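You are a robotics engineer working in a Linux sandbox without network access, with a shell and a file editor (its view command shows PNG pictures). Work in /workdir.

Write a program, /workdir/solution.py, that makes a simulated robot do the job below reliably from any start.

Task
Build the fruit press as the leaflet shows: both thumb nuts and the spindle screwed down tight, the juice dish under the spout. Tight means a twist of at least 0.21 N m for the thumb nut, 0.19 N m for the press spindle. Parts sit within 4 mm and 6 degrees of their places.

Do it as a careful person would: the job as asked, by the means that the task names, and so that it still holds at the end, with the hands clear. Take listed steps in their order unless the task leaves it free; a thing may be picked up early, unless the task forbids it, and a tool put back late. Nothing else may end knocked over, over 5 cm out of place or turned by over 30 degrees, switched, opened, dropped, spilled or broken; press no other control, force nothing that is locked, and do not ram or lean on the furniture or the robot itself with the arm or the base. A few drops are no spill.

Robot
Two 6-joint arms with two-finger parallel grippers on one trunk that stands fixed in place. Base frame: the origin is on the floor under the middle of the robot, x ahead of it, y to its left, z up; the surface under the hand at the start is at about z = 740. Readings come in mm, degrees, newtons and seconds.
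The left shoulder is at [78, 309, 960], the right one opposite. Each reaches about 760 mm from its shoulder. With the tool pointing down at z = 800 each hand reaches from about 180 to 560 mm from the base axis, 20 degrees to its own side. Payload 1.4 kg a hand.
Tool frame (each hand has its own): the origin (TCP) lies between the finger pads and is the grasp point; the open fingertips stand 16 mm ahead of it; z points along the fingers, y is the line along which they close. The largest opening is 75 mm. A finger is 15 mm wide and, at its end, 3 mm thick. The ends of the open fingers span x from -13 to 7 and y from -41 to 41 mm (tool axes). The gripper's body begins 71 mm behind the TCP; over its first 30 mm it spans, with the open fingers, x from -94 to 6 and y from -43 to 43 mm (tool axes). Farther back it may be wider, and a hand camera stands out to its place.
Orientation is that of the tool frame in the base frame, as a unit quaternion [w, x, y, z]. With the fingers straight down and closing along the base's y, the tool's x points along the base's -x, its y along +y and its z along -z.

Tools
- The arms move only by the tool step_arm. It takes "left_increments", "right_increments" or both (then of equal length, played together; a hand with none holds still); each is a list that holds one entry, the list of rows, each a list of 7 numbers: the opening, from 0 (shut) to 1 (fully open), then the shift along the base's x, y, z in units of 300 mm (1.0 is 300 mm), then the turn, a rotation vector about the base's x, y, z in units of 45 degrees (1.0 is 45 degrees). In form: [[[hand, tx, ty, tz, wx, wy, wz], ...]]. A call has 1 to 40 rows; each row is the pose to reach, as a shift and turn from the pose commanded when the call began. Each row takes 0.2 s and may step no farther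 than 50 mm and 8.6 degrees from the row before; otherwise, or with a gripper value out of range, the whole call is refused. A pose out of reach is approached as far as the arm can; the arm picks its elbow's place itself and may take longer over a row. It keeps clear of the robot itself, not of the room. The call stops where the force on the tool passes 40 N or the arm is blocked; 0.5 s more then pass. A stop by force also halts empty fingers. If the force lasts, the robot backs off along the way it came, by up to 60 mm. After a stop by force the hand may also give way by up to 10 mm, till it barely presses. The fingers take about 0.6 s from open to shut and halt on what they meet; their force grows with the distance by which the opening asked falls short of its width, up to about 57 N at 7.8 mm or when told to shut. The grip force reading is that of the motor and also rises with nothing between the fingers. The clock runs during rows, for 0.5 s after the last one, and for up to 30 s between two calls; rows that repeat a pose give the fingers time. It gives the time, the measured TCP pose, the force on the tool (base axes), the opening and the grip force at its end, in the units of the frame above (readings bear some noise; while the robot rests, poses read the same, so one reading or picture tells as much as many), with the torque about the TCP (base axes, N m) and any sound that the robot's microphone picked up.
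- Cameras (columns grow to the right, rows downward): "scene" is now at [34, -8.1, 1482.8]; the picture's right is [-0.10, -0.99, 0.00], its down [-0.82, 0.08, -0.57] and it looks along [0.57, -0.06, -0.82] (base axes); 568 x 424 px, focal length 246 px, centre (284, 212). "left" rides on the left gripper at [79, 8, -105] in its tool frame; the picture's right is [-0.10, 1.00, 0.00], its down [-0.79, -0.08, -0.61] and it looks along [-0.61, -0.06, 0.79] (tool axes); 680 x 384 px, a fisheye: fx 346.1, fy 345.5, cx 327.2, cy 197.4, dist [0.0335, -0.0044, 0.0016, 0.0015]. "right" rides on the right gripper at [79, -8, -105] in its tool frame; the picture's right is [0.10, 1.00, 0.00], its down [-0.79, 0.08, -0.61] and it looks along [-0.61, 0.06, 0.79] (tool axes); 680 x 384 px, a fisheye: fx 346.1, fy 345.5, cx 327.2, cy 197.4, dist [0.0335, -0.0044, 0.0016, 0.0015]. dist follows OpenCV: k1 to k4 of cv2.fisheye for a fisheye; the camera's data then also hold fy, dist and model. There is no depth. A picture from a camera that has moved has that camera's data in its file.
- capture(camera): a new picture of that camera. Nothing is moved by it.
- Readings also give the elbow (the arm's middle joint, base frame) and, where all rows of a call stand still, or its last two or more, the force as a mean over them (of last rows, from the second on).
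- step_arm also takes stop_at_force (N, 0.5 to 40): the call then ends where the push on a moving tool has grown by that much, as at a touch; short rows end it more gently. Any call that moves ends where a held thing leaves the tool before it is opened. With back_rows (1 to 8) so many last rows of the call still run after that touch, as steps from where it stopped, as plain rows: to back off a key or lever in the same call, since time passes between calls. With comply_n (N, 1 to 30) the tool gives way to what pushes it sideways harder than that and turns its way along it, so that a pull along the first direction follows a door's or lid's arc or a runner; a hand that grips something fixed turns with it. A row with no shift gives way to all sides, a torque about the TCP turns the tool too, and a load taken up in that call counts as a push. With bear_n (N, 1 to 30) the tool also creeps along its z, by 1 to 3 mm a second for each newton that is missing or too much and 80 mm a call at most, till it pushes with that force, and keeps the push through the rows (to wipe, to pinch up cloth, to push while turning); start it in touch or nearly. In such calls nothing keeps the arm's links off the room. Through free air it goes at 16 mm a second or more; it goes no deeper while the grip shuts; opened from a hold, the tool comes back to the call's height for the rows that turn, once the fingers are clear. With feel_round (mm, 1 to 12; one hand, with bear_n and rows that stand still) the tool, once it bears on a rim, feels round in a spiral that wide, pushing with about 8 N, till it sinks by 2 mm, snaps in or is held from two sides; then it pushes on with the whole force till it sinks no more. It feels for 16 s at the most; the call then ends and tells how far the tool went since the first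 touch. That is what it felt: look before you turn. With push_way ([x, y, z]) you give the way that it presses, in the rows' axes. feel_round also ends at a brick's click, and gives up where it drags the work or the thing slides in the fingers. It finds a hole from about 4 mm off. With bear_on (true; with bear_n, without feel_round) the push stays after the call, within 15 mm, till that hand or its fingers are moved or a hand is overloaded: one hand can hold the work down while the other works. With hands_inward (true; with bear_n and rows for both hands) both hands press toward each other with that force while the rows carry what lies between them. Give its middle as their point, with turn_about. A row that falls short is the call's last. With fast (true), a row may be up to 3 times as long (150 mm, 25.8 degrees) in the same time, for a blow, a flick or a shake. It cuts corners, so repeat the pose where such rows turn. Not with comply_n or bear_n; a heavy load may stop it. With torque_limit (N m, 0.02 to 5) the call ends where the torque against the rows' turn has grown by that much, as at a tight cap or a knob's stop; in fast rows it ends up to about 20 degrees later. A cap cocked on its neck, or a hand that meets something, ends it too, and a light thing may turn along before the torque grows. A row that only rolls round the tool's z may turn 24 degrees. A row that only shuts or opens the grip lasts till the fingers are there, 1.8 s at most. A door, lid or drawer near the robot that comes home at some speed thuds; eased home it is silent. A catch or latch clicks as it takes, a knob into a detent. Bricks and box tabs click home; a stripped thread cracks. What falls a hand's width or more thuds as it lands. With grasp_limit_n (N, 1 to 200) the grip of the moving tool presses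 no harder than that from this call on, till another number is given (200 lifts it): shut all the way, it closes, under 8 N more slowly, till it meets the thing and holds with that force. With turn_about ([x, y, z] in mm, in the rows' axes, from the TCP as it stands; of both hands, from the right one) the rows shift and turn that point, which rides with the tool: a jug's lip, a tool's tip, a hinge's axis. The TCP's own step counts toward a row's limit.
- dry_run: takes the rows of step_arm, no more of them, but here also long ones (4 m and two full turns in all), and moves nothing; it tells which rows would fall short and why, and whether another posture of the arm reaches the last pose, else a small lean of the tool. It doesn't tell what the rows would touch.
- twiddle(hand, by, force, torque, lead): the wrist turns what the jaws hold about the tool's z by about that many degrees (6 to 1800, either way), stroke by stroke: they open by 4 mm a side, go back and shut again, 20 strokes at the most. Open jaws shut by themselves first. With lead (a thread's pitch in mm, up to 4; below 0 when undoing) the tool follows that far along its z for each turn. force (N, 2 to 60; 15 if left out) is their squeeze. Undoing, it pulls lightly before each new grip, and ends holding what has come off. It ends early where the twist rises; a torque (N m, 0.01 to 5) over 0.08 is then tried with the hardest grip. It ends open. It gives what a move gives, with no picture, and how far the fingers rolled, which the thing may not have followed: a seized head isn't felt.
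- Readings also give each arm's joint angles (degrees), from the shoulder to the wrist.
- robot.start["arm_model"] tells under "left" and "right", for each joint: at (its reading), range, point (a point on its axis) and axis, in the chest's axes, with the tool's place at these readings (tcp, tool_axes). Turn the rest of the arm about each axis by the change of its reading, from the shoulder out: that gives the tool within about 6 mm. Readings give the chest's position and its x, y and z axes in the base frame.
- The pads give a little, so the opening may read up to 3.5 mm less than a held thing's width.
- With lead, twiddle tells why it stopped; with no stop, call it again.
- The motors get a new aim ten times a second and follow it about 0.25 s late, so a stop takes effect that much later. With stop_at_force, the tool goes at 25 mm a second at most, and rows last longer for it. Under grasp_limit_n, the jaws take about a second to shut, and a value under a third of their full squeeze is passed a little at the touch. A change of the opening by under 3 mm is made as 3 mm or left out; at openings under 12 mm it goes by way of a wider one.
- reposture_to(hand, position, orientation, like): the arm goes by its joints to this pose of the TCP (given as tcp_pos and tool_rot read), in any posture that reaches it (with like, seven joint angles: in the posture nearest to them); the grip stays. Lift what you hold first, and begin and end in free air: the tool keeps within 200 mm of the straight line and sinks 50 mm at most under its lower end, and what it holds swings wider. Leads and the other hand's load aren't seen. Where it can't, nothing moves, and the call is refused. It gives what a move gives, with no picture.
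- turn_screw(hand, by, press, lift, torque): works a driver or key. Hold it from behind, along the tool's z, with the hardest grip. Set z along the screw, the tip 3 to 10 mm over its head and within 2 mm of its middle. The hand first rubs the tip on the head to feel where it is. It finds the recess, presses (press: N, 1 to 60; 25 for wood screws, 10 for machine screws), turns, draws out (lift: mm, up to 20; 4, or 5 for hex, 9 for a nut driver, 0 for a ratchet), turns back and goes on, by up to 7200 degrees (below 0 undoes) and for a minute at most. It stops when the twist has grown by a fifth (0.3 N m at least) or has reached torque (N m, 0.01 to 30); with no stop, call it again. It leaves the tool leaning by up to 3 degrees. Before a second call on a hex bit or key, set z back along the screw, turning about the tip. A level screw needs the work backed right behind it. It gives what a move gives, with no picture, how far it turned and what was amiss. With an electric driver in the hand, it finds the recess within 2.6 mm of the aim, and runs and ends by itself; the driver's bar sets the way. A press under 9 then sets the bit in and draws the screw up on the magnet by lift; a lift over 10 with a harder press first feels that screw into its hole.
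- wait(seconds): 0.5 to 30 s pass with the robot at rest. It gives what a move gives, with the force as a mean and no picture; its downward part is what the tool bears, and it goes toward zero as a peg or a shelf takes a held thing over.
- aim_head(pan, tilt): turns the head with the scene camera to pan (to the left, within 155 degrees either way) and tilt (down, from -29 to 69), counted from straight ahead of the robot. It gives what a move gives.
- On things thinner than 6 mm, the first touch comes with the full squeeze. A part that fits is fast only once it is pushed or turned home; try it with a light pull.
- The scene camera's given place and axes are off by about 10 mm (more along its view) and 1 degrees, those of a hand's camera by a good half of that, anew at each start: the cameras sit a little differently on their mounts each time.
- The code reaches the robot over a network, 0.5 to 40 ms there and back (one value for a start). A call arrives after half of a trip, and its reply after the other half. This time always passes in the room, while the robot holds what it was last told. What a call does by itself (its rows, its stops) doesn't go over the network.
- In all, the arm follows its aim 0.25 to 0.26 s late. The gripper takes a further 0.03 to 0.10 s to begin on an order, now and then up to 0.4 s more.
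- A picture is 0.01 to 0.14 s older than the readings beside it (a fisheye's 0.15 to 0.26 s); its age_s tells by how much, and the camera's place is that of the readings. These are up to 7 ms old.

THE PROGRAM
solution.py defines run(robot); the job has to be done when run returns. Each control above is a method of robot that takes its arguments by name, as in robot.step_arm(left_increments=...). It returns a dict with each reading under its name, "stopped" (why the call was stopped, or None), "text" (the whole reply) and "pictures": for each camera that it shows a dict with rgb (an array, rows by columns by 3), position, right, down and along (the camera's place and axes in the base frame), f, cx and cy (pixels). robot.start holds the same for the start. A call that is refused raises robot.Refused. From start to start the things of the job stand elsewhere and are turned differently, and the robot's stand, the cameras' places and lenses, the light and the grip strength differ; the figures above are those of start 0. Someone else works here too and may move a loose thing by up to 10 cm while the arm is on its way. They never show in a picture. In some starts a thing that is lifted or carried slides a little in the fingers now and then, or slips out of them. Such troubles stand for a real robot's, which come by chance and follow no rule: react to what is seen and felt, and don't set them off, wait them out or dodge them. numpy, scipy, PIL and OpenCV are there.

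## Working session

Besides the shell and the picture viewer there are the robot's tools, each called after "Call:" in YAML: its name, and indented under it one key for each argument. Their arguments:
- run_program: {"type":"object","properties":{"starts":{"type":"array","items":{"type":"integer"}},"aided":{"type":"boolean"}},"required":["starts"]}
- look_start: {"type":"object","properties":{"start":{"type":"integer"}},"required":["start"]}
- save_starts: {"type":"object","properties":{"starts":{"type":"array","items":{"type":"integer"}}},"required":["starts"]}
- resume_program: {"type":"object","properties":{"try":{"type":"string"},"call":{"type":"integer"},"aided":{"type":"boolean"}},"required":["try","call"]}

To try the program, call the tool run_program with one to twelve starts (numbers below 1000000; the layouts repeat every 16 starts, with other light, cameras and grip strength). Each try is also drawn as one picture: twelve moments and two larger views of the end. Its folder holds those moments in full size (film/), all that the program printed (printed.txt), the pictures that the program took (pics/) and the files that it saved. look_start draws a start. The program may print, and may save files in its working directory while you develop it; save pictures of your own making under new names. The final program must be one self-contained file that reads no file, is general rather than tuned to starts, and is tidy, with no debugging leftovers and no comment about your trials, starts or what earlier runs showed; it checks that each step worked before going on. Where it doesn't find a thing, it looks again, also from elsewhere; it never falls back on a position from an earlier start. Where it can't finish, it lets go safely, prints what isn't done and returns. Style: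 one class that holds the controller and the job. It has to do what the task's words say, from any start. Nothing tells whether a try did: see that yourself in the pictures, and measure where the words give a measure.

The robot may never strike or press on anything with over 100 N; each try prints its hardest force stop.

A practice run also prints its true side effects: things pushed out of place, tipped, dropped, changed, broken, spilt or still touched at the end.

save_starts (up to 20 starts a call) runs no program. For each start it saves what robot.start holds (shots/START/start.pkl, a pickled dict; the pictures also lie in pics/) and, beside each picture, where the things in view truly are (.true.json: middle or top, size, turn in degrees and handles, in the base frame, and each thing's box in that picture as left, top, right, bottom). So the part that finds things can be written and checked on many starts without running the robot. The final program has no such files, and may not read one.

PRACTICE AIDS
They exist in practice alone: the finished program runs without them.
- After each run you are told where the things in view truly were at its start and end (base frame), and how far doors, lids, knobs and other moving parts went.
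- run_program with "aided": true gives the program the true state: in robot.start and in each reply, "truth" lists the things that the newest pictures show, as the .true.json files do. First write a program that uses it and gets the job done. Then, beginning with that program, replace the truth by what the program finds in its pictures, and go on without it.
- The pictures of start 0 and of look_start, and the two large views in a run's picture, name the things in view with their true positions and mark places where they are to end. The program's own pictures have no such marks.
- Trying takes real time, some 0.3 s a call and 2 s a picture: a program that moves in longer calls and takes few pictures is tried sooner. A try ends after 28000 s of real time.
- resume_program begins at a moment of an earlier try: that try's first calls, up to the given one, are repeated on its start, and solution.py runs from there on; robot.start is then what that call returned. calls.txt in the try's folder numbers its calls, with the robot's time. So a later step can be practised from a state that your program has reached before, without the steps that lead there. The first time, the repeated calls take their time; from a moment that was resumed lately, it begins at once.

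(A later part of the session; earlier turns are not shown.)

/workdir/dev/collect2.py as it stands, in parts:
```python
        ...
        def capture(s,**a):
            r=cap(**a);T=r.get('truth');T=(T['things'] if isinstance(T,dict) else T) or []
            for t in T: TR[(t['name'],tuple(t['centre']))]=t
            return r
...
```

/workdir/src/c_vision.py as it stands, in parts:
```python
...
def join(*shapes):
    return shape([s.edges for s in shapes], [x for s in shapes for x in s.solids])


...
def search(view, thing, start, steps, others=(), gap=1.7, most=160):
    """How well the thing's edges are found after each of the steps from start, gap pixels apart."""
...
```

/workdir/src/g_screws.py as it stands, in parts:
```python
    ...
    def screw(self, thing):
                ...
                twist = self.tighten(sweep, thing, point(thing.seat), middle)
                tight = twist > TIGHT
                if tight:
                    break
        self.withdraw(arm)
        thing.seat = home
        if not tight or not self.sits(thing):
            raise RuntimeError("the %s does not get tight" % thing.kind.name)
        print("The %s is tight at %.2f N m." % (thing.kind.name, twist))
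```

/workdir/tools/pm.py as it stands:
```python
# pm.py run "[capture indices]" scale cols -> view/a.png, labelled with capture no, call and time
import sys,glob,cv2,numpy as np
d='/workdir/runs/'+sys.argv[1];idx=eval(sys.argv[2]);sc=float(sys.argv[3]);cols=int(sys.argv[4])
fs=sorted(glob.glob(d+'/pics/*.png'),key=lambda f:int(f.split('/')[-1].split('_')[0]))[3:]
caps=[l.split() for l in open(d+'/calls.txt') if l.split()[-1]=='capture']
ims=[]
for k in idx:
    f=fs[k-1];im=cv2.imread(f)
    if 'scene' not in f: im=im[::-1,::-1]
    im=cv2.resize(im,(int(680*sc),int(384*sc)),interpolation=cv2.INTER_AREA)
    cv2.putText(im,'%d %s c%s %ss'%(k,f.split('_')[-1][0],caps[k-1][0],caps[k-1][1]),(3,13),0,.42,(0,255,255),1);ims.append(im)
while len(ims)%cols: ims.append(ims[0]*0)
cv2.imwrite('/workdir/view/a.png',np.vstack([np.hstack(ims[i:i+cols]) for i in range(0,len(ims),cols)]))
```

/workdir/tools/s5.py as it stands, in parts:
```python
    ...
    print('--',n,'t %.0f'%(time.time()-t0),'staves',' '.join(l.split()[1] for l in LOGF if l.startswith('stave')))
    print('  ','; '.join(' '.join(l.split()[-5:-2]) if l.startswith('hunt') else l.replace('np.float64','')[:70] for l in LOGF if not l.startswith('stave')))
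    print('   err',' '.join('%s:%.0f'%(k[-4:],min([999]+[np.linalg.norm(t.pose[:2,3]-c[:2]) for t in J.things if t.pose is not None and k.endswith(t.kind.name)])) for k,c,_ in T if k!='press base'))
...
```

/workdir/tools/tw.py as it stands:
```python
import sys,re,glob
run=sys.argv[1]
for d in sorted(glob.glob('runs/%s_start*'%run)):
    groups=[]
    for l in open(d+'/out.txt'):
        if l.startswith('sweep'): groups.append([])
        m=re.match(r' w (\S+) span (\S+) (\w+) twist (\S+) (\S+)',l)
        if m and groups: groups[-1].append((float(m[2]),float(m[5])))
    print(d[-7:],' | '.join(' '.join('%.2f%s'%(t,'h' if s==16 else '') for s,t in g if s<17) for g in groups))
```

Call:
resume_program:
  try: "045_start56"
  call: 123
  aided: true

```text
start 56: the program ran to its end; ended at 233 s after 2 calls; force stops 0; side effects: press stave6 is still touched; picture: runs/048_start56/film.png
truly, at the start (base frame, mm): press base middle [477.0, 3.0, 836.0], turned -92.0 degrees; beech stave middle [570.0, 406.0, 787.0], turned -88.0 degrees; beech stave middle [572.0, 356.0, 787.0], turned -88.0 degrees; beech stave middle [574.0, 306.0, 787.0], turned -88.0 degrees; beech stave middle [576.0, 256.0, 787.0], turned -88.0 degrees; beech stave middle [578.0, 206.0, 787.0], turned -88.0 degrees; beech stave middle [505.0, 403.0, 787.0], turned -88.0 degrees; beech stave middle [507.0, 354.0, 787.0], turned -88.0 degrees; beech stave middle [509.0, 304.0, 787.0], turned -88.0 degrees; beech stave middle [511.0, 254.0, 787.0], turned -88.0 degrees; beech stave middle [513.0, 204.0, 787.0], turned -88.0 degrees; steel hoop middle [391.0, 249.0, 752.0], turned -88.0 degrees; pressing plate middle [544.0, -227.0, 789.0], turned -90.0 degrees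; cross beam middle [367.0, -315.0, 753.0], turned -87.0 degrees; juice dish middle [356.0, 480.0, 756.0], turned 29.0 degrees; thumb nut middle [444.0, -194.0, 754.0], turned -62.0 degrees
truly, at the end (base frame, mm): press base middle [477.0, 3.0, 836.0], turned -92.0 degrees; beech stave middle [570.0, 406.0, 787.0], turned -88.0 degrees; beech stave middle [572.0, 356.0, 787.0], turned -88.0 degrees; beech stave middle [574.0, 306.0, 787.0], turned -88.0 degrees; beech stave middle [576.0, 256.0, 787.0], turned -88.0 degrees; beech stave middle [526.0, -47.0, 842.0], turned -164.0 degrees; beech stave middle [505.0, 404.0, 788.0], turned -93.0 degrees; beech stave middle [507.0, 354.0, 787.0], turned -88.0 degrees; beech stave middle [509.0, 304.0, 787.0], turned -88.0 degrees; beech stave middle [511.0, 254.0, 787.0], turned -88.0 degrees; beech stave middle [529.0, 48.0, 843.0], turned -21.0 degrees; steel hoop middle [391.0, 249.0, 752.0], turned -88.0 degrees; pressing plate middle [544.0, -227.0, 789.0], turned -90.0 degrees; cross beam middle [367.0, -315.0, 753.0], turned -87.0 degrees; juice dish middle [356.0, 480.0, 756.0], turned 29.0 degrees; thumb nut middle [444.0, -194.0, 754.0], turned -62.0 degrees
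[[504.9, 398.0, 827.8], [0.263, -0.63, 0.689, 0.242], 8.4]
{'name': 'beech stave', 'centre': [570.0, 406.0, 787.0], 'size': [23.0, 9.0, 85.0], 'yaw': -88.0, 'tilt': 0, 'foot_top_z': [745.0, 830.0]}
{'name': 'beech stave', 'centre': [572.0, 356.0, 787.0], 'size': [23.0, 9.0, 85.0], 'yaw': -88.0, 'tilt': 0, 'foot_top_z': [745.0, 830.0]}
{'name': 'beech stave', 'centre': [574.0, 306.0, 787.0], 'size': [23.0, 9.0, 85.0], 'yaw': -88.0, 'tilt': 0, 'foot_top_z': [745.0, 830.0]}
{'name': 'beech stave', 'centre': [576.0, 256.0, 787.0], 'size': [23.0, 9.0, 85.0], 'yaw': -88.0, 'tilt': 0, 'foot_top_z': [745.0, 830.0]}
{'name': 'beech stave', 'centre': [526.0, -47.0, 842.0], 'size': [23.0, 9.0, 85.0], 'yaw': -164.0, 'tilt': 0, 'foot_top_z': [800.0, 885.0]}
{'name': 'beech stave', 'centre': [505.0, 404.0, 788.0], 'size': [23.0, 9.0, 85.0], 'yaw': -93.0, 'tilt': 0, 'foot_top_z': [745.0, 830.0]}
{'name': 'beech stave', 'centre': [507.0, 354.0, 787.0], 'size': [23.0, 9.0, 85.0], 'yaw': -88.0, 'tilt': 0, 'foot_top_z': [745.0, 830.0]}
{'name': 'beech stave', 'centre': [509.0, 304.0, 787.0], 'size': [23.0, 9.0, 85.0], 'yaw': -88.0, 'tilt': 0, 'foot_top_z': [745.0, 830.0]}
{'name': 'beech stave', 'centre': [511.0, 254.0, 787.0], 'size': [23.0, 9.0, 85.0], 'yaw': -88.0, 'tilt': 0, 'foot_top_z': [745.0, 830.0]}
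{'name': 'beech stave', 'centre': [529.0, 48.0, 843.0], 'size': [23.0, 9.0, 85.0], 'yaw': -21.0, 'tilt': 0, 'foot_top_z': [800.0, 885.0]}
```

```bash
cd /workdir
cat > /tmp/yaw.py <<'E'
import glob,re,numpy as np
rows=[]
for f in sorted(glob.glob('/workdir/runs/04[2346]_*/out.txt')):
    L=open(f).read().split('\n')
    for i,l in enumerate(L):
        m=re.match(r'==  stave (\w+) w (\d+) tilt (\S+)',l)
        if m:
            s=[]
            for k in L[i+1:i+4]:
                if k.startswith('sight'):
                    s.append(np.array(re.search(r'\[(.*)\]',k).group(1).split(),float))
            if len(s)==2: rows.append((int(m.group(2)),float(m.group(3)),*(s[0]+s[1])[3:],s[0][5],s[1][5]))
R=np.array(rows)
for w in (9,23):
  for lo,hi in ((-30,15),(15,35),(35,45),(45,130)):
    r=R[(R[:,0]==w)&(R[:,1]>=lo)&(R[:,1]<hi)]
    if len(r): print(w,lo,hi,len(r),'sd',r[:,2:].std(0).round(2),'max',np.abs(r[:,2:]).max(0).round(1),'>4:',(np.abs(r[:,4])>4).sum())
E
python /tmp/yaw.py; sed -n 1,60p tools/devlib.py; grep -n "^def \|^class " src/a_geom.py src/c_vision.py
```

```text
9 -30 15 3 sd [0.22 0.5  1.31 0.77 0.75] max [0.9 0.7 2.6 1.4 2.2] >4: 0
9 15 35 69 sd [0.38 0.79 1.61 1.22 0.9 ] max [1.3 3.7 5.8 3.9 3.7] >4: 4
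9 35 45 64 sd [0.32 0.64 1.99 1.33 1.27] max [0.8 2.8 6.7 3.9 3. ] >4: 6
9 45 130 18 sd [0.33 0.28 1.39 1.25 0.94] max [0.7 0.8 3.  4.2 2.2] >4: 0
23 15 35 3 sd [0.03 0.1  0.57 0.4  0.2 ] max [0.2 0.5 1.  0.6 0.8] >4: 0
23 35 45 25 sd [0.31 0.28 0.6  0.18 0.53] max [1.2 0.6 1.4 0.4 1.3] >4: 0
23 45 130 48 sd [0.29 0.5  0.83 0.35 0.61] max [1.5 1.9 2.  1.  1.7] >4: 0
import pickle,time,traceback
np.set_printoptions(precision=2,suppress=True,linewidth=170)
CAP=3000;LOGF=[];SHOTS=[];T0=time.time()
def log(*a):
    LOGF.append(' '.join(('%.2f'%x if isinstance(x,(float,np.floating)) else str(x)) for x in a))
def keep(J,view,tag,thing=None):
    SHOTS.append(dict(tag=tag,arm=view.arm.name,rgb=view.rgb.astype(np.uint8),place=view.place.copy(),lens=view.lens,dist=view.dist,cover=view.cover.astype(np.float32),press=J.press(),hand=J.hand(view.arm),
        kind=thing and thing.kind.name,held=thing and J.where(thing),things=[(t.kind.name,J.where(t)) for t in J.things if t is not thing and t.pose is not None]));LOGF[-1:]=[''.join(LOGF[-1:])+' #%d'%(len(SHOTS)-1)]
def finish():
    open('out.txt','w').write('\n'.join(LOGF)+'\n')
    if SHOTS: pickle.dump(SHOTS,open('shots.pkl','wb'))
def guarded(f):
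    def run(robot):
        try: f(robot)
        except Exception: log(traceback.format_exc());print(traceback.format_exc()[-600:])
        finally: log('real %.0f'%(time.time()-T0));finish()
    return run
def truths(robot):
    T=robot.capture(camera='scene')['truth'];return T['things'] if isinstance(T,dict) else T
KINDS={k.name:k for k in (STAVE,HOOP,PLATE,BEAM,DISH,NUT,SPINDLE,RACK,TRAY,LEAFLET,CADDY)}
def dev_things(J,T):
    d=J.press()@shift(-36);b=[t for t in T if t['name']=='press base'][0];S=shift(*(d[:2,3]-b['centre'][:2]),J.state[2]-813)
    M={'beech stave':STAVE,'steel hoop':HOOP,'pressing plate':PLATE,'cross beam':BEAM,'juice dish':DISH,'thumb nut':NUT};J.things=[]
    for t in T:
        if t['name'] in M: J.things.append(new_thing(M[t['name']],S@shift(*t['centre'][:2],t['foot_top_z'][0])@spin(2,t['yaw']+90)))
    st=[t for t in J.things if t.kind is STAVE];c=np.mean([t.pose[:3,3] for t in st],0)
    J.things.append(new_thing(RACK,pose(c,st[0].pose[:3,:3])@shift(-85.5,0,-5)))
    p=J.things[-1].pose[:3,3];q=J.press()[:3,3]
    J.things.append(new_thing(LEAFLET,shift(q[0]+140,q[1],740)))
def of(J,k): return [t for t in J.things if t.kind is k]
def state_of(J,a): return 'F',np.array(J.reading[a.name+'_contact_force']),'T',np.array(J.reading[a.name+'_ft_torque']),'w',J.reading[a.name+'_opening'],J.reading[a.name+'_grasp_force']
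class Counter:
    def __init__(s,r): s.r=r;s.n=0;s.start=r.start;s.Refused=r.Refused
    def __getattr__(s,k):
        def f(**a):
            s.n+=1;r=getattr(s.r,k)(**a)
            if k!='capture':
                if r['time']>CAP: raise TimeoutError('dev time cap')
                x=[l for l in r['text'].split('\n') if l.strip() and 'allow a turn' not in l and not l.startswith(('time:','left_','right_','chest','head pan','truth'))]
                if x or r['stopped']: log('   [%d %s stopped=%s] '%(s.n,k,r['stopped'])+' | '.join(x)[:400])
            return r
        return f
CHECKS={}
def check(J,name):
    "checkpoint for resume"
    A=[{**a.__dict__,'load':None if a.load is None else [t is a.load for t in J.things].index(True)} for a in J.arms]
    CHECKS[name]=dict(n=J.robot.n,state=J.state.copy(),spread=J.spread.copy(),arms=pickle.loads(pickle.dumps(A)),surveys=J.surveys,things=[({**t.__dict__,'kind':t.kind.name,'shape':None,'berth':t.berth and [t.berth is b for b in BERTHS].index(True)}) for t in J.things])
    log('CHECK',name,'call',J.robot.n,'t',J.reading['time']);pickle.dump(CHECKS,open('checks.pkl','wb'))
def restore(robot):
    import base64,zlib
    C=pickle.loads(zlib.decompress(base64.b64decode(SAVED)));J=FruitPress.__new__(FruitPress);J.robot=Counter(robot);J.robot.n=C['n'];J.state,J.spread=C['state'],C['spread']
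    J.troubles=(RuntimeError,robot.Refused);J.unseen=[];J.losses=[];J.surveys=C.get('surveys',1);J.things=[SimpleNamespace(**{'sure':True,**t,'kind':KINDS[t['kind']],'shape':KINDS[t['kind']].shape,'berth':None if t.get('berth') is None else BERTHS[t['berth']]}) for t in C['things']]
    J.left,J.right=J.arms=[SimpleNamespace(**{'burden':0.,'rests':5,'width':0.,**a,'load':None if a['load'] is None else J.things[a['load']]}) for a in C['arms']];J.note(J.robot.wait(seconds=.5));return J
def doubt(J,a):
    f=lambda s:inverse(J.press(s))@J.held(a,s);o=f(J.state);R=np.column_stack([offset(o,f(J.state+.01*e))*100 for e in np.eye(48)]);return np.sqrt(np.diag(R@J.spread@R.T))[:3]
def true_in_press(J,names=None,cam='scene'):
    T=J.robot.capture(camera=cam).get('truth');T=(T['things'] if isinstance(T,dict) else T) or []
    b=[t for t in T if t['name']=='press base']
    if not b: return 'no truth'
    b=b[0];W=inverse(shift(*b['centre'][:2],813)@spin(2,b['yaw']+90)@shift(35))
src/a_geom.py:25:def unit(v):
src/a_geom.py:30:def pose(point=(0, 0, 0), axes=None):
src/a_geom.py:38:def shift(x=0.0, y=0.0, z=0.0):
src/a_geom.py:42:def spin(axis, degrees):
src/a_geom.py:51:def inverse(t):
src/a_geom.py:55:def apply(t, points):
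src/a_geom.py:59:def nudge(t, step):
src/a_geom.py:65:def offset(a, b):
src/a_geom.py:71:def lever(arm):
src/a_geom.py:78:def wrap(degrees):
src/a_geom.py:82:def bearing(v):
src/a_geom.py:86:def flat(degrees):
src/a_geom.py:90:def lean(t):
src/a_geom.py:95:def tool(point, heading, tilt):
src/a_geom.py:100:def pinch(point, heading, tilt):
src/c_vision.py:9:def samples(points, tangents, inward, face_a, face_b, cue, crease):
src/c_vision.py:16:def line(a, b, inward, face_a, face_b, cue, crease=1, gap=5.0):
src/c_vision.py:23:def circle(centre, radius, cue, count=24, face=UP, inside=True):
src/c_vision.py:29:def shape(edges=(), solids=()):
src/c_vision.py:33:def solid(corners, cue=ANY):
src/c_vision.py:40:def join(*shapes):
src/c_vision.py:44:def placed(thing, t):
src/c_vision.py:51:def prism(outline, low, high, cue, creases=False, gap=5.0, taper=1.0):
src/c_vision.py:69:def rectangle(x0, x1, y0, y1):
src/c_vision.py:73:def outline_of(corners, height):
src/c_vision.py:79:def box(x0, x1, y0, y1, low, high, cue, **options):
src/c_vision.py:83:def polygon(radius, sides):
src/c_vision.py:87:def cylinder(radius, low, high, cue, at=(0, 0), sides=24, **options):
src/c_vision.py:92:def stacked(solids):
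src/c_vision.py:97:def crossings(solids, eye, points, grow):
src/c_vision.py:108:def hidden(solids, balls, eye, points):
src/c_vision.py:122:def gaps(stack, balls):
src/c_vision.py:132:def make_view(picture, place):
src/c_vision.py:140:def project(view, points):
src/c_vision.py:151:def rays(view, pixels):
src/c_vision.py:162:def on_level(view, pixels, height):
src/c_vision.py:168:def in_picture(view, pixels, margin=4):
src/c_vision.py:173:def pick(image, pixels):
src/c_vision.py:179:def visible_edges(view, thing, t, others=()):
src/c_vision.py:201:def edge_frames(view, edges, t):
src/c_vision.py:210:def contrast(slope, inside, level, cues):
src/c_vision.py:225:def edge_peaks(view, pixels, normals, cues, reach):
src/c_vision.py:240:def pixel_rates(view, points, origin):
src/c_vision.py:248:def match_edges(view, thing, t, others, reach):
src/c_vision.py:259:def nearest_peaks(match, expected, width):
src/c_vision.py:266:def fit(views, thing, start, spread, others=(), reach=6, prior=None):
src/c_vision.py:295:def gradients(view, blur):
src/c_vision.py:303:def search(view, thing, start, steps, others=(), gap=1.7, most=160):
src/c_vision.py:320:def locate(views, thing, start, spread, others=(), tries=3):
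src/c_vision.py:351:def evidence(found):
src/c_vision.py:356:def given_place(picture):
src/c_vision.py:369:def clear_pixels(view, solids, height):
src/c_vision.py:378:def tint_map(tint):
src/c_vision.py:383:def plainness(colours):
src/c_vision.py:389:def top_view(views, masks, heights, measure):
src/c_vision.py:403:def section(thing, t, height):
src/c_vision.py:412:def spots(value, seen, thing, lie, count, bands):
```

```bash
cd /workdir; sed -n '/^def locate/,/^def tint_map/p' src/c_vision.py | head -120; cat tools/sv.py; cat tools/ck.py
```

```text
def locate(views, thing, start, spread, others=(), tries=3):
    """As fit, but first search the whole range that spread allows, from coarse to fine."""
    best, centre, scope = None, start, spread
    for _ in range(3):
        match = next(filter(None, (match_edges(v, thing, centre, others, 1) for v in views)), None)
        if match is None:
            return best or fit(views, thing, start, spread, others)
        root = np.linalg.cholesky(scope)
        _, sizes, ways = np.linalg.svd(match.rates @ root / np.sqrt(len(match.rates)), full_matrices=False)
        gap = 1.7
        while np.prod(2 * np.floor(2.8 * sizes / gap) + 1) > 12000:
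            gap *= 1.1
        ticks = [np.arange(-n, n + 1) * gap / max(s, 1e-6) for s, n in zip(sizes, np.floor(2.8 * sizes / gap))]
        draws = np.array(list(itertools.product(*ticks)))
        draws = draws[np.linalg.norm(draws, axis=1) < 3.2]
        steps = draws @ ways @ root.T
        merit = np.mean([search(v, thing, centre, steps, others, gap) for v in views], axis=0)
        merit -= 0.002 * (draws ** 2).sum(axis=1)
        for _ in range(tries * (1 + (gap > 2.5))):
            if merit.max() > -1:
                top = merit.argmax()
                result = fit(views, thing, nudge(centre, steps[top]), spread, others, 3 + gap, start)
                best = result if best is None or result.share > best.share else best
                merit[np.linalg.norm((draws - draws[top]) * sizes, axis=1) < 1.8 * gap] = -2
        if gap < 2.2:
            break
        root = root @ ways.T * np.minimum(1, 0.55 * gap / np.maximum(sizes, 1e-6))
        centre, scope = best.pose, root @ root.T
    return best


def evidence(found):
    """How much a fit speaks for the thing's being there."""
    return (found.share - 0.2) * np.sqrt(found.count)


def given_place(picture):
    axes = np.column_stack([picture["right"], picture["down"], picture["along"]])
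    return pose(picture["position"], Rotation.from_matrix(axes).as_matrix())


# ---------------------------------------------------------------------------
# The table from above: where to start fitting
# ---------------------------------------------------------------------------
CELL = 3.0
GRID = np.stack(np.meshgrid(np.arange(120, 780, CELL), np.arange(-750, 750, CELL), indexing="ij"), axis=-1)
IN_REACH = np.linalg.norm(np.abs(GRID) - (60, 300), axis=2) < 650


def clear_pixels(view, solids, height):
    """A picture that is 1 where neither the robot nor the solids hide the level at that height."""
    rows, columns = view.rgb.shape[:2]
    pixels = np.stack(np.meshgrid(np.arange(2, columns, 5), np.arange(2, rows, 5)), axis=-1)
    lines = np.array_split(on_level(view, pixels.reshape(-1, 2), height), 8)
    clear = ~np.concatenate([hidden(solids, view.cover * (1, 1, 1, 1.2), view.place[:3, 3], p) for p in lines])
    return cv2.erode(cv2.resize(np.float32(clear.reshape(pixels.shape[:2])), (columns, rows)), np.ones((5, 5)))


def tint_map(tint):
# sv.py run idx-list scale cols [crop radius mm-free]
exec(open('/workdir/tools/world.py').read())
S=pickle.load(open(glob.glob('runs/'+sys.argv[1]+'*/shots.pkl')[0],'rb'));ims=[]
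if len(sys.argv)<3: print([(i,s['tag'],s['arm'][0]) for i,s in enumerate(S)]);sys.exit()
for k in eval(sys.argv[2]):
    s=S[k];v=shot_view(s);it=[(PRESS,s['press'])]
    if s.get('held') is not None: it.append((KINDS[s['kind']].shape,s['held']))
    R=int(sys.argv[5]) if len(sys.argv)>5 else 0;crop=None
    if R: c=np.clip(project(v,it[-1][1][:3,3]),(R,min(R,192)),(680-R,max(384-R,192)));crop=(c[0]-R,c[1]-R,c[0]+R,c[1]+R)
    oth=[x for n,t in s['things'] for x in placed(KINDS[n].shape,t).solids]
    ims.append(draw(v,it if not os.environ.get('RAW') else [],float(sys.argv[3]),crop,oth,text='%d %s'%(k,s['tag'])))
sheet(ims,int(sys.argv[4]))
exec(open('/workdir/tools/world.py').read())
def from_check(run,name,start):
    C=pickle.load(open(glob.glob(f'runs/{run}*/checks.pkl')[0],'rb'))[name];J=world(start%16);J.state,J.spread=C['state'],C['spread']
    J.things=[SimpleNamespace(**{**t,'kind':KINDS[t['kind']],'shape':KINDS[t['kind']].shape,'berth':None if t.get('berth') is None else BERTHS[t['berth']]}) for t in C['things']]
    J.left,J.right=J.arms=[SimpleNamespace(**{**a,'load':None}) for a in C['arms']];return J
```

```bash
cd /workdir; awk '$NF=="capture"{n++; if ($1>=136 && $1<=175) printf "%d:%s@%s ", n, $1, $2}' runs/045_start56/calls.txt; python tools/pm.py 045_start56 "[76,78,80,82,84,86]" 0.75 3
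```

```text
72:136@254.9 73:137@255.3 74:142@267.5 75:145@272.6 76:146@273.0 77:147@273.3 78:150@284.9 79:151@285.2 80:153@288.6 81:157@296.0 82:158@296.3 83:160@303.4 84:163@308.9 85:164@309.2 86:166@314.1 87:167@314.5 88:168@314.9 89:172@324.9 90:175@329.4 
```

View /workdir/view/a.png

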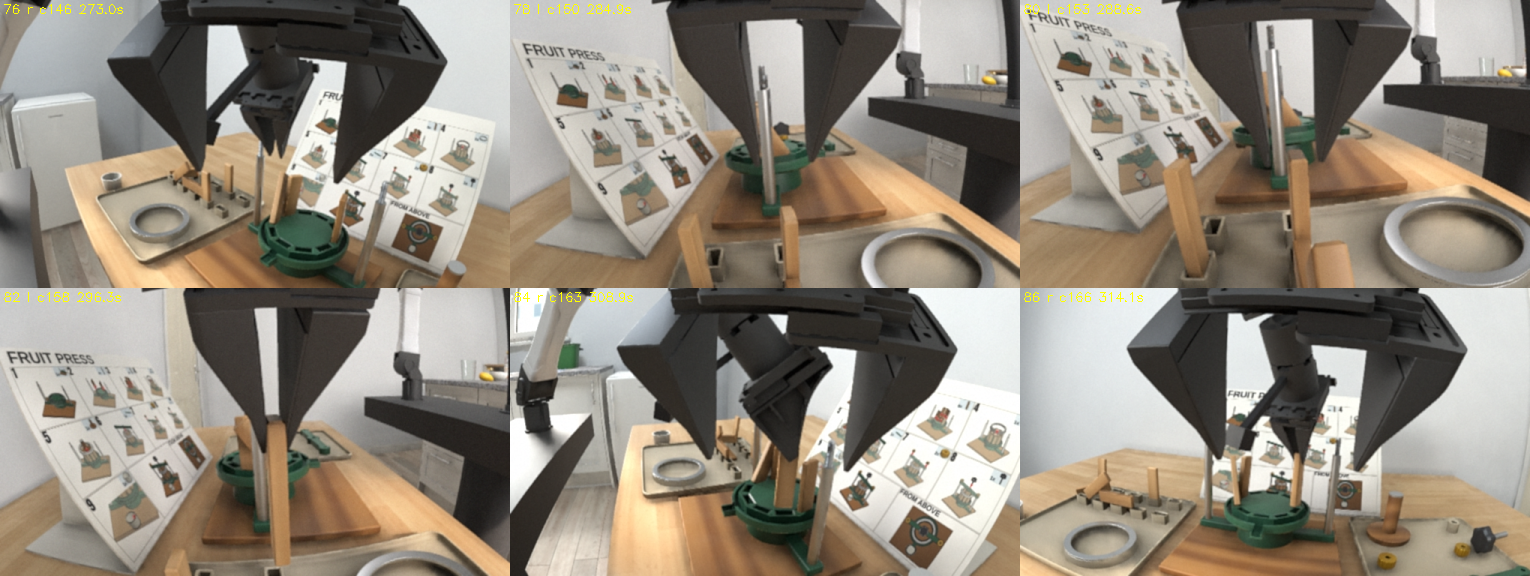

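```bash
cd /workdir; sed -n 130,150p runs/045_start56/calls.txt | tr '\n' ';'; cat > /tmp/crop.py <<'E'
import glob,cv2,numpy as np
d='/workdir/runs/045_start56'
fs=sorted(glob.glob(d+'/pics/*.png'),key=lambda f:int(f.split('/')[-1].split('_')[0]))[3:]
ims=[]
for k in (70,72,73,74,75,77):
    im=cv2.imread(fs[k-1])[::-1,::-1]
    im=cv2.resize(im[60:384,200:520],None,fx=1.5,fy=1.5,interpolation=cv2.INTER_CUBIC)
    cv2.putText(im,str(k)+fs[k-1][-9:-4],(3,13),0,.5,(0,255,255),1);ims.append(im)
cv2.imwrite('/workdir/view/a.png',np.vstack([np.hstack(ims[:3]),np.hstack(ims[3:])]))
E
python /tmp/crop.py
```

```text
130 244.4 s step_arm;131 249.1 s step_arm;132 249.4 s capture;133 249.7 s capture;134 254.3 s step_arm;135 254.6 s capture;136 254.9 s capture;137 255.3 s capture;138 256.4 s step_arm;139 259.5 s step_arm;140 265.1 s step_arm;141 267.2 s step_arm;142 267.5 s capture;143 269.2 s step_arm;144 272.3 s step_arm;145 272.6 s capture;146 273.0 s capture;147 273.3 s capture;148 279.5 s step_arm;149 284.6 s step_arm;150 284.9 s capture;
```

View /workdir/view/a.png

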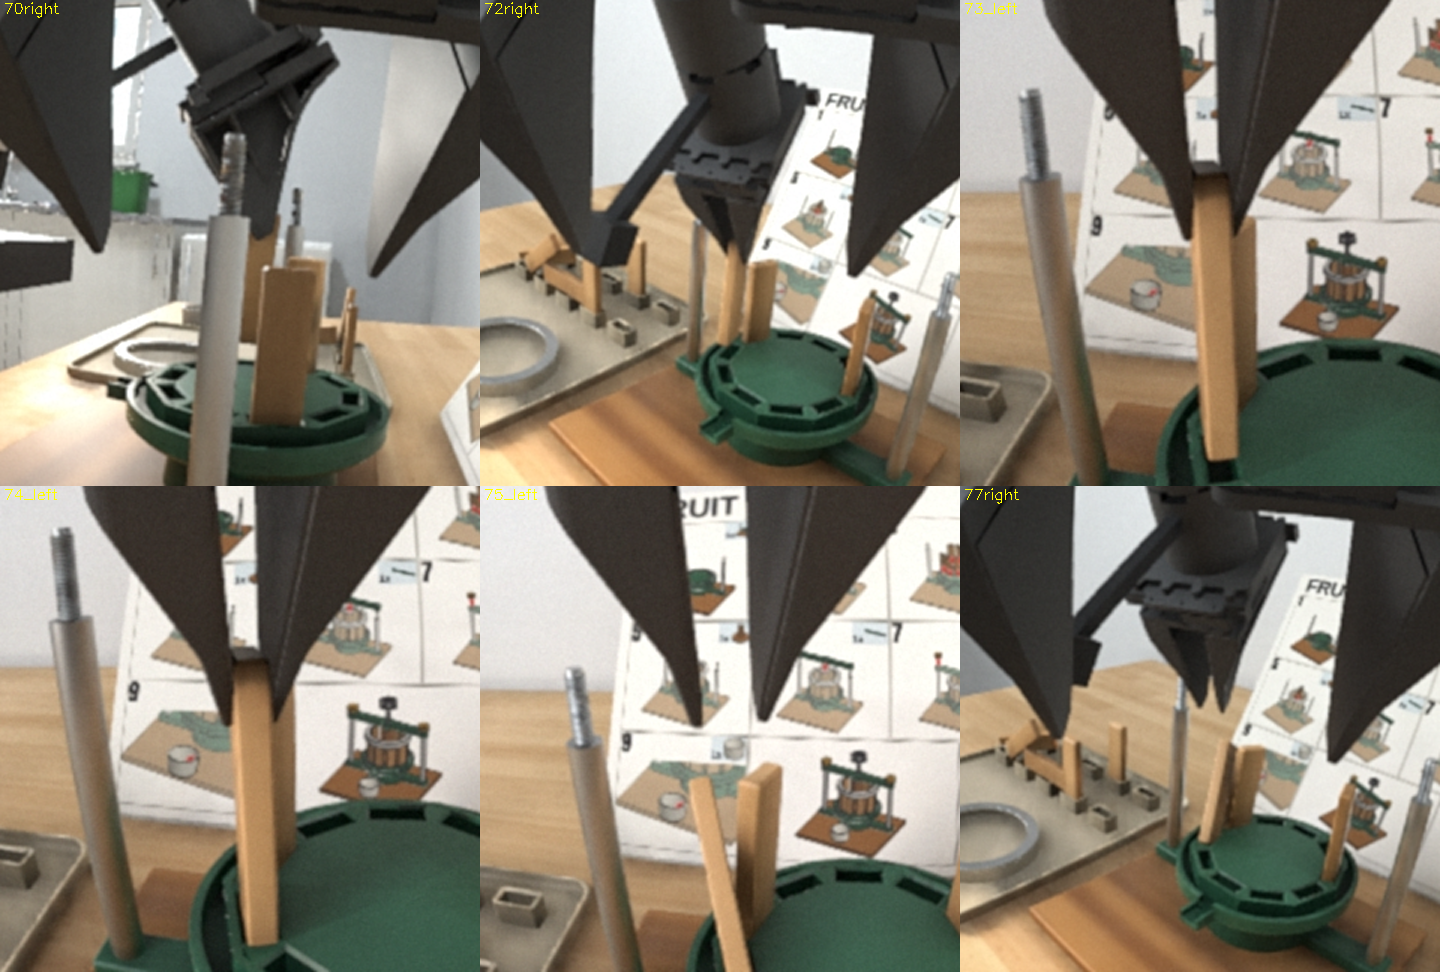

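```bash
cd /workdir; cat > solution.py <<'E'
import time
def run(robot):
    def show():
        r = robot.capture(camera="left")
        for t in r.get("truth", []):
            if "stave" in t["name"] and t["centre"][1] < 100:
                print(t["centre"], t["yaw"], t["tilt"], t["foot_top_z"])
    print([robot.start.get(k) for k in ("left_tcp_pos", "left_tool_rot", "left_opening")])
    show()
    robot.step_arm(left_increments=[[[14.3 / 75, 0, 0, 0, 0, 0, 0]] * 2])
    show()
E
```

```text
(no output)
```

Call:
resume_program:
  try: "045_start56"
  call: 141
  aided: true

```text
start 56: the program ran to its end; ended at 268 s after 3 calls; force stops 0; side effects: none; picture: runs/049_start56/film.png
truly, at the start (base frame, mm): press base middle [477.0, 3.0, 836.0], turned -92.0 degrees; beech stave middle [570.0, 406.0, 787.0], turned -88.0 degrees; beech stave middle [572.0, 356.0, 787.0], turned -88.0 degrees; beech stave middle [574.0, 306.0, 787.0], turned -88.0 degrees; beech stave middle [576.0, 256.0, 787.0], turned -88.0 degrees; beech stave middle [578.0, 206.0, 787.0], turned -88.0 degrees; beech stave middle [505.0, 403.0, 787.0], turned -88.0 degrees; beech stave middle [507.0, 354.0, 787.0], turned -88.0 degrees; beech stave middle [509.0, 304.0, 787.0], turned -88.0 degrees; beech stave middle [511.0, 254.0, 787.0], turned -88.0 degrees; beech stave middle [513.0, 204.0, 787.0], turned -88.0 degrees; steel hoop middle [391.0, 249.0, 752.0], turned -88.0 degrees; pressing plate middle [544.0, -227.0, 789.0], turned -90.0 degrees; cross beam middle [367.0, -315.0, 753.0], turned -87.0 degrees; juice dish middle [356.0, 480.0, 756.0], turned 29.0 degrees; thumb nut middle [444.0, -194.0, 754.0], turned -62.0 degrees
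truly, at the end (base frame, mm): press base middle [477.0, 3.0, 836.0], turned -92.0 degrees; beech stave middle [571.0, 410.0, 788.0], turned -87.0 degrees; beech stave middle [536.0, 404.0, 766.0], turned -39.0 degrees; beech stave middle [571.0, 255.0, 787.0], turned -88.0 degrees; beech stave middle [526.0, -47.0, 842.0], turned -164.0 degrees; beech stave middle [515.0, 58.0, 845.0], turned -167.0 degrees; beech stave middle [503.0, 358.0, 793.0], turned -88.0 degrees; beech stave middle [505.0, 307.0, 774.0], turned 137.0 degrees; beech stave middle [506.0, 253.0, 787.0], turned -88.0 degrees; beech stave middle [531.0, 46.0, 843.0], turned -20.0 degrees; steel hoop middle [386.0, 249.0, 752.0], turned -88.0 degrees; pressing plate middle [544.0, -227.0, 789.0], turned -90.0 degrees; cross beam middle [367.0, -315.0, 753.0], turned -87.0 degrees; juice dish middle [356.0, 480.0, 756.0], turned 29.0 degrees; thumb nut middle [444.0, -194.0, 754.0], turned -62.0 degrees; thumb nut middle [465.0, -348.0, 754.0], turned 142.0 degrees
[[496.7, 47.4, 896.4], [0.305, -0.132, 0.942, 0.046], 8.2]
[526.0, -47.0, 842.0] -164.0 0 [800.0, 885.0]
[497.0, 49.0, 855.0] -164.0 5 [812.0, 899.0]
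[529.0, 48.0, 842.0] -21.0 0 [800.0, 885.0]
[526.0, -47.0, 842.0] -164.0 0 [800.0, 885.0]
[515.0, 58.0, 845.0] -167.0 34 [803.0, 887.0]
[531.0, 46.0, 843.0] -20.0 5 [800.0, 887.0]
```

```bash
cd /workdir
cat > /tmp/ent.py <<'E'
import glob,re,numpy as np
V=lambda l:np.array(re.search(r'\[(.*?)\]',l).group(1).split(),float)
rows=[];ins=[]
for f in sorted(glob.glob('/workdir/runs/04[0234]_*/out.txt')):
    L=open(f).read().split('\n');kind=None;n=0
    for i,l in enumerate(L):
        if l.startswith('=='): kind=l.split()[1]
        if l.startswith('lined'): n=0
        if l.startswith('circled'): c=V(l);n+=1
        if l.startswith('entered') and kind=='stave':
            e=V(l);rows.append((c[2],e[2],n,np.hypot(*e[:2]),np.hypot(*e[3:5]),f[14:25],i))
        m=re.match(r'inspect stave (\S+) (\d+)',l)
        if m: ins.append((float(m.group(1)),int(m.group(2)),np.hypot(*V(l)[3:5]),V(l)[2],f[14:25],i))
R=np.array([r[:5] for r in rows]);print(len(R))
print('pre',np.percentile(R[:,0],[0,5,50,90,95]),'post-pre',np.percentile(R[:,1]-R[:,0],[0,1,5,50,95,99,100]))
for r in rows:
    if max(r[:2])>8.9: print([round(x,1) if isinstance(x,float) else x for x in r])
I=np.array([r[:4] for r in ins]);print(len(I),np.percentile(I[:,0],[0,1,2,5,10,25,50]),np.percentile(I[:,1],[0,1,5,50]),np.percentile(I[:,2],[50,95,99,100]))
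print([ (r[0],r[1],r[4],r[5]) for r in ins if r[0]<0.62])
E
python /tmp/ent.py | sed 's/np.float64//g'
```

```text
348
pre [ 0.2    2.935  6.1   10.86  11.7  ] post-pre [-3.  -2.3 -1.6 -0.1  0.6  1.3  2.4]
[(12.5), (13.4), 3, (1.6), (0.4), '040_start32', 154]
[(10.6), (10.6), 3, (0.8), (0.4), '040_start32', 218]
[(10.5), (10.8), 3, (1.0), (0.1), '040_start32', 227]
[(10.7), (9.5), 3, (2.9), (1.1), '040_start33', 53]
[(9.7), (11.5), 3, (1.7), (1.2), '040_start33', 97]
[(11.1), (11.6), 3, (1.1), (0.9), '040_start33', 156]
[(12.1), (11.7), 3, (0.6), (1.1), '040_start33', 236]
[(11.7), (12.2), 3, (2.4), (1.4), '040_start35', 101]
[(11.3), (11.5), 3, (1.7), (2.2), '040_start35', 126]
[(11.9), (12.3), 3, (1.5), (0.6), '040_start35', 207]
[(12.4), (12.7), 3, (3.0), (0.5), '040_start37', 54]
[(10.5), (10.7), 3, (1.3), (1.4), '040_start37', 129]
[(10.8), (10.1), 3, (0.6), (0.3), '040_start37', 154]
[(12.1), (12.7), 3, (2.6), (0.9), '040_start37', 230]
[(10.2), (9.9), 3, (1.4), (0.9), '040_start38', 204]
[(11.7), (11.1), 3, (0.5), (0.3), '040_start41', 54]
[(11.6), (11.6), 3, (0.6), (0.3), '040_start46', 85]
[(13.4), (14.1), 3, (4.7), (0.9), '042_start37', 108]
[(12.0), (12.3), 3, (3.3), (1.3), '042_start39', 162]
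[(12.1), (11.7), 3, (2.1), (0.6), '042_start40', 184]
[(11.4), (10.0), 3, (0.6), (1.4), '042_start40', 228]
[(11.5), (11.4), 3, (1.3), (0.2), '042_start41', 169]
[(13.4), (12.9), 3, (2.1), (0.6), '042_start41', 217]
[(11.1), (11.3), 3, (2.7), (1.3), '042_start42', 143]
[(11.2), (11.6), 3, (0.6), (0.4), '042_start43', 107]
[(11.6), (12.0), 3, (0.1), (1.1), '042_start43', 151]
[(11.3), (10.2), 3, (0.6), (0.9), '042_start43', 160]
[(11.3), (11.6), 3, (1.4), (0.2), '042_start43', 204]
[(12.5), (13.1), 3, (2.3), (0.7), '042_start45', 181]
[(13.6), (13.9), 3, (3.2), (1.1), '042_start45', 209]
[(13.8), (12.7), 3, (0.9), (0.5), '042_start47', 90]
[(10.3), (10.6), 3, (0.8), (0.7), '043_start38', 217]
[(11.6), (10.5), 3, (0.3), (0.7), '043_start41', 167]
[(10.6), (11.4), 3, (1.5), (0.1), '043_start43', 178]
[(13.1), (13.5), 3, (2.9), (0.8), '043_start43', 207]
[(10.7), (9.8), 3, (0.8), (0.4), '043_start43', 235]
[(11.1), (11.8), 3, (1.3), (0.1), '043_start43', 244]
[(11.9), (12.0), 3, (2.2), (1.3), '043_start48', 115]
[(11.8), (11.7), 3, (2.0), (1.2), '043_start48', 124]
[(9.1), (9.5), 3, (1.6), (0.9), '043_start48', 150]
[(10.6), (11.5), 3, (1.3), (1.6), '043_start48', 194]
[(10.8), (11.4), 3, (1.7), (1.0), '043_start50', 126]
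[(11.4), (11.5), 3, (1.5), (0.4), '043_start50', 189]
[(11.0), (11.3), 3, (0.8), (0.1), '043_start51', 107]
[(11.0), (11.5), 3, (0.6), (1.0), '043_start51', 135]
[(9.1), (8.6), 3, (2.1), (0.6), '043_start53', 92]
[(11.9), (13.3), 3, (1.4), (0.6), '043_start53', 201]
[(15.4), (16.7), 3, (0.8), (0.4), '043_start62', 105]
[(11.6), (11.7), 3, (1.2), (0.7), '043_start62', 170]
[(10.4), (11.7), 3, (2.4), (0.7), '043_start62', 232]
299 [0.64   0.6698 0.7096 0.74   0.76   0.81   0.87  ] [40.   50.98 62.   92.  ] [0.42426407 1.36305679 2.00242641 3.2       ]
[]
```

```bash
cd /workdir; cat >> /tmp/ent.py <<'E'
print()
for n in (2,3):
    r=R[R[:,2]==n];print(n,len(r),'pre hist',np.histogram(r[:,0],np.arange(-1,16))[0],'\n      post',np.histogram(r[:,1],np.arange(-1,16))[0])
# other kinds
for K in ('hoop','pressing','cross','thumb','spindle'):
    out=[]
    for f in sorted(glob.glob('/workdir/runs/04[234]_*/out.txt')):
        L=open(f).read().split('\n');kind=None;n=0
        for i,l in enumerate(L):
            if l.startswith('=='): kind=l.split()[1]
            if l.startswith('lined'): n=0
            if l.startswith('circled'): c=V(l);n+=1
            if l.startswith('entered') and kind==K: out.append('%d:%.1f'%(n,V(l)[2]-float(l.split()[-1])))
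    print(K,' '.join(sorted(out)))
E
python /tmp/ent.py | sed 's/np.float64//g' | tail -10
```

```text
2 272 pre hist [ 0  0  0  7  9 45 81 93 36  1  0  0  0  0  0  0] 
      post [ 0  0  3 10 18 44 91 76 28  2  0  0  0  0  0  0]
3 76 pre hist [ 0  1  3  7  9  3  2  0  1  0  3 12 22  7  5  0] 
      post [ 1  2  3  9  6  2  1  0  0  2  4  8 21  9  5  1]
hoop 2:-1.2 2:-1.2 2:-1.9 2:-2.5 2:-2.6 2:-2.8 2:-2.8 2:-2.9 2:-2.9 2:-3.1 2:-3.6 2:-3.7 2:-4.0 2:-4.1 2:-4.2 2:-4.4 2:-4.8 2:-5.7 3:-0.5 3:-0.5 3:-1.0 3:-1.3
pressing 2:-0.5 2:-1.1 2:-1.2 2:-1.8 2:-2.2 2:-2.7 2:-2.8 2:-3.1 2:-3.3 2:-3.3 2:-3.5 2:-3.9 2:-4.0 2:-4.1 2:-5.2 2:-5.5 2:-5.6 3:-3.8 3:-5.1 3:-5.4 3:-8.3 3:0.1 3:0.8 3:1.0 3:1.1 3:1.3 3:1.8 3:2.0 3:2.1 3:2.2 3:3.2
cross 2:-0.3 2:-0.8 2:-1.2 2:-1.9 2:-2.0 2:-2.5 2:-2.5 2:-2.8 2:-3.3 2:-3.7 2:-4.5 2:1.1 3:-0.2 3:-0.3 3:-0.6 3:-1.4 3:-1.9 3:-3.4 3:-3.7 3:-5.7 3:0.3 3:11.4
thumb 2:-1.8 2:-1.8 2:-2.2 2:-2.2 2:-2.3 2:-2.4 2:-2.5 2:-2.5 2:-2.6 2:-2.6 2:-2.6 2:-2.6 2:-2.6 2:-2.6 2:-2.7 2:-2.7 2:-2.8 2:-2.8 2:-2.8 2:-2.8 2:-2.9 2:-2.9 2:-2.9 2:-3.0 2:-3.0 2:-3.0 2:-3.0 2:-3.1 2:-3.2 2:-3.2 2:-3.3 2:-3.4 2:-3.4 2:-3.5 2:-3.9 2:-4.0 2:-4.1 2:-4.5 3:-0.2 3:0.8
spindle 2:-1.3 2:-1.3 2:-1.3 2:-1.3 2:-1.4 2:-1.4 2:-1.4 2:-1.4 2:-1.5 2:-1.6 2:-1.6 2:-1.6 2:-1.7 2:-1.7 2:-1.9 2:-2.0 2:-2.1 2:-2.1 2:-2.7
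```

```bash
cd /workdir; cat src/g_screws.py; cat tools/ed.py; python tools/tw.py 043 | cut -c1-200 | tail -24; grep -h "tight at" runs/045_*/printed.txt | sed 's/The //; s/ is tight at//; s/ N m.//' | tr '\n' ';'
```

```text
    # -- screwing ---------------------------------------------------------------------------------
    def sweep(self, arm, thing, points, opening):
        """The tilt and the headings, clockwise, with which an arm can best turn a thing at these points."""
        room, best = self.roomer(arm, self.obstacles(thing), alone=True), SimpleNamespace(score=0, arm=arm)
        headings = self.facing(arm, points[0]) + np.arange(125, -126, -5)
        for tilt in range(0, 66, 5):
            free = [self.merit(arm, room, [pinch(p, heading, tilt) for p in points], opening) > 1
                    for heading in headings]
            for able, run in itertools.groupby(zip(free, headings), key=lambda pair: pair[0]):
                run = [heading for _, heading in run]
                score = able * (min(run[0] - run[-1], 180) - 2 * tilt + 100)
                way = self.way_in(pinch(points[0], np.mean(run), tilt))
                if score > best.score and len(run) > 8 and self.merit(arm, room, way, opening) > 0:
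                    best = SimpleNamespace(score=score, arm=arm, tilt=tilt, first=run[0], last=run[-1])
        return best

    def arc(self, sweep, point, first, last):
        headings = np.linspace(first, last, int(np.ceil(abs(last - first) / 7.5)) + 1)
        return [self.posture_for(sweep.arm, pinch(point, heading, sweep.tilt)) for heading in headings]

    def twist(self, arm, point):
        """The torque with which the hand turns what it holds clockwise about the upright through point."""
        force, torque = (np.array(self.reading[arm.name + key]) for key in ("_contact_force", "_ft_torque"))
        return (torque + np.cross(self.hand(arm)[:3, 3] - point, force) / 1000)[2]

    def stroke(self, sweep, thing, point, first, last, hard=False, **options):
        """Take hold at one heading, turn to another and let go; gives why it stopped, and the twist at the end."""
        arm, thread = sweep.arm, thing.kind.thread
        here = first + wrap(bearing(self.hand(arm)[:, 1]) - 90 - first + 90) - 90
        blocked = self.send(arm, self.arc(sweep, point, here, first), thread.opening)
        self.jaws(arm, 0, grasp_limit_n=thread.squeeze * (1.4 if hard else 1))
        if blocked or abs(arm.opening - thread.width + 2) > 6:
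            raise RuntimeError("the fingers missed the %s" % thing.kind.name)
        stopped = self.send(arm, self.arc(sweep, point, first, last), **options)
        twist = self.twist(arm, point)
        log(" w", arm.opening, "span", first - last, bool(stopped), "twist", 0.0, twist, "rest", thing.seat[2, 3] - thing.berth.seat[2, 3], "pinch", (apply(self.hand(arm), (0, 0, 8)) - point).round(1), "F", self.reading[arm.name + "_contact_force"])
        self.jaws(arm, thread.opening)
        return stopped, twist

    def tighten(self, sweep, thing, point, heading):
        """Short strokes, ever firmer till the twist is ample; gives the twist that they reach."""
        for hard, half in ((False, 5.5), (True, 8), (True, 13)):
            twist = np.median([self.stroke(sweep, thing, point, heading + half, heading - half, hard)[1]
                               for _ in range(3)])
            if twist > 1.6 * TIGHT:
                break
        return twist

    def screw(self, thing):
        """Turn a thing that sits on its thread down to its berth, stroke by stroke, till it is tight."""
        thread, home = thing.kind.thread, thing.berth.seat

        def point(seat):
            return apply(self.press() @ seat, (0, 0, thread.height))

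        sweep = max((self.sweep(arm, thing, [point(thing.seat), point(home)], thread.opening) for arm in self.arms),
                    key=lambda s: s.score)
        if not sweep.score:
            raise RuntimeError("no room to turn the %s" % thing.kind.name)
        arm, middle, span = sweep.arm, (sweep.first + sweep.last) / 2, min(sweep.first - sweep.last, 180)
        log("sweep", arm.name, sweep.tilt, sweep.first, sweep.last, "t", self.reading["time"])
        self.park(self.other(arm))
        self.go(arm, self.way_in(pinch(point(thing.seat), middle, sweep.tilt))[0], thread.opening)
        self.learn_press(self.look(arm))
        way = self.way_in(pinch(point(thing.seat), middle, sweep.tilt))
        if self.glide(arm, list(zip(way[1:], (6, 4, 2))), stop_at_force=18):
            raise RuntimeError("the hand met something on its way to the %s" % thing.kind.name)
        tight = False
        for _ in range(int((thread.rest / thread.pitch + 3) * 360 / span)):
            stopped, twist = self.stroke(sweep, thing, point(thing.seat), middle + span / 2, middle - span / 2,
                                         torque_limit=0.4)
            thing.seat = shift(z=max(thing.seat[2, 3] - home[2, 3] - thread.pitch * span / 360, 0)) @ home
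            if stopped or twist > 0.22:
                twist = self.tighten(sweep, thing, point(thing.seat), middle)
                tight = twist > TIGHT
                if tight:
                    break
        self.withdraw(arm)
        thing.seat = home
        if not tight or not self.sits(thing):
            raise RuntimeError("the %s does not get tight" % thing.kind.name)
        print("The %s is tight at %.2f N m." % (thing.kind.name, twist))
def sub(p,a,b,n=1):
    s=open(p).read();assert s.count(a)>=1,(p,a);open(p,'w').write(s.replace(a,b) if n==0 else s.replace(a,b,n))
def between(p,a,b,new):
    s=open(p).read();i=s.index(a);j=s.index(b,i) if b else len(s);open(p,'w').write(s[:i]+new+s[j:])
A,B,C,D,E,F,H,G,Jb=['/workdir/src/'+x+'.py' for x in 'a_geom b_arm c_vision d_parts e_robot f_find f_hands g_screws h_job'.split()]
start36 0.47 0.49 0.50 | 0.53 0.53 0.44 | 0.60 0.65 0.59
start38 0.35 0.32 0.42 0.58h 0.42h 0.43h | 0.82 0.73 0.64 | 0.76 0.76 0.87
start41 0.60 0.61 0.51 | 0.61 0.54 0.53 | 0.88 0.78 0.73
start43 0.17 0.06 0.15 0.28h 0.25h 0.07h 0.21 0.07 0.14 0.23h 0.23h 0.21h 0.19 0.10 0.16 0.14h 0.21h 0.28h 0.15 0.13 0.19 0.27h 0.27h 0.21h | 0.15 0.08 0.16 0.22h 0.20h 0.25h 0.25 0.12 0.04 0.24h 0.27
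start44 0.36 0.38 0.35 0.57h 0.47h 0.48h | 0.55 0.48 0.49 | 0.46 0.62 0.62
start48 0.21 0.19 0.27 0.31h 0.33h 0.43h | 0.58 0.58 0.59 | 0.48 0.40 0.46
start50 0.04 0.08 0.06 -0.02h 0.03h 0.09h 0.35 0.41 0.41 0.90h 0.81h 0.75h | 0.54 0.24 0.45 | 0.52 0.47 0.54
start51 0.54 0.54 0.52 | 0.47 0.51 0.49 | 0.77 0.65 0.73
start53 0.49 0.63 0.50 | 0.52 0.45 0.43 | 0.63 0.74 0.66
start62 0.52 0.55 0.55 | 0.60 0.81 0.61 | 0.01 0.19 0.20 0.42h 0.57h 0.34h
thumb nut 0.55;thumb nut 0.42;spindle 0.49;thumb nut 0.46;thumb nut 0.51;spindle 0.73;thumb nut 0.53;thumb nut 0.34;spindle 0.55;thumb nut 0.44;thumb nut 0.52;spindle 0.49;thumb nut 0.49;thumb nut 0.74;spindle 0.48;thumb nut 0.48;thumb nut 0.49;spindle 0.43;thumb nut 0.43;thumb nut 0.27;spindle 0.63;thumb nut 0.56;thumb nut 0.45;spindle 0.74;thumb nut 0.45;thumb nut 0.57;spindle 0.48;thumb nut 0.54;thumb nut 0.51;thumb nut 0.62;thumb nut 0.59;spindle 0.76;
```

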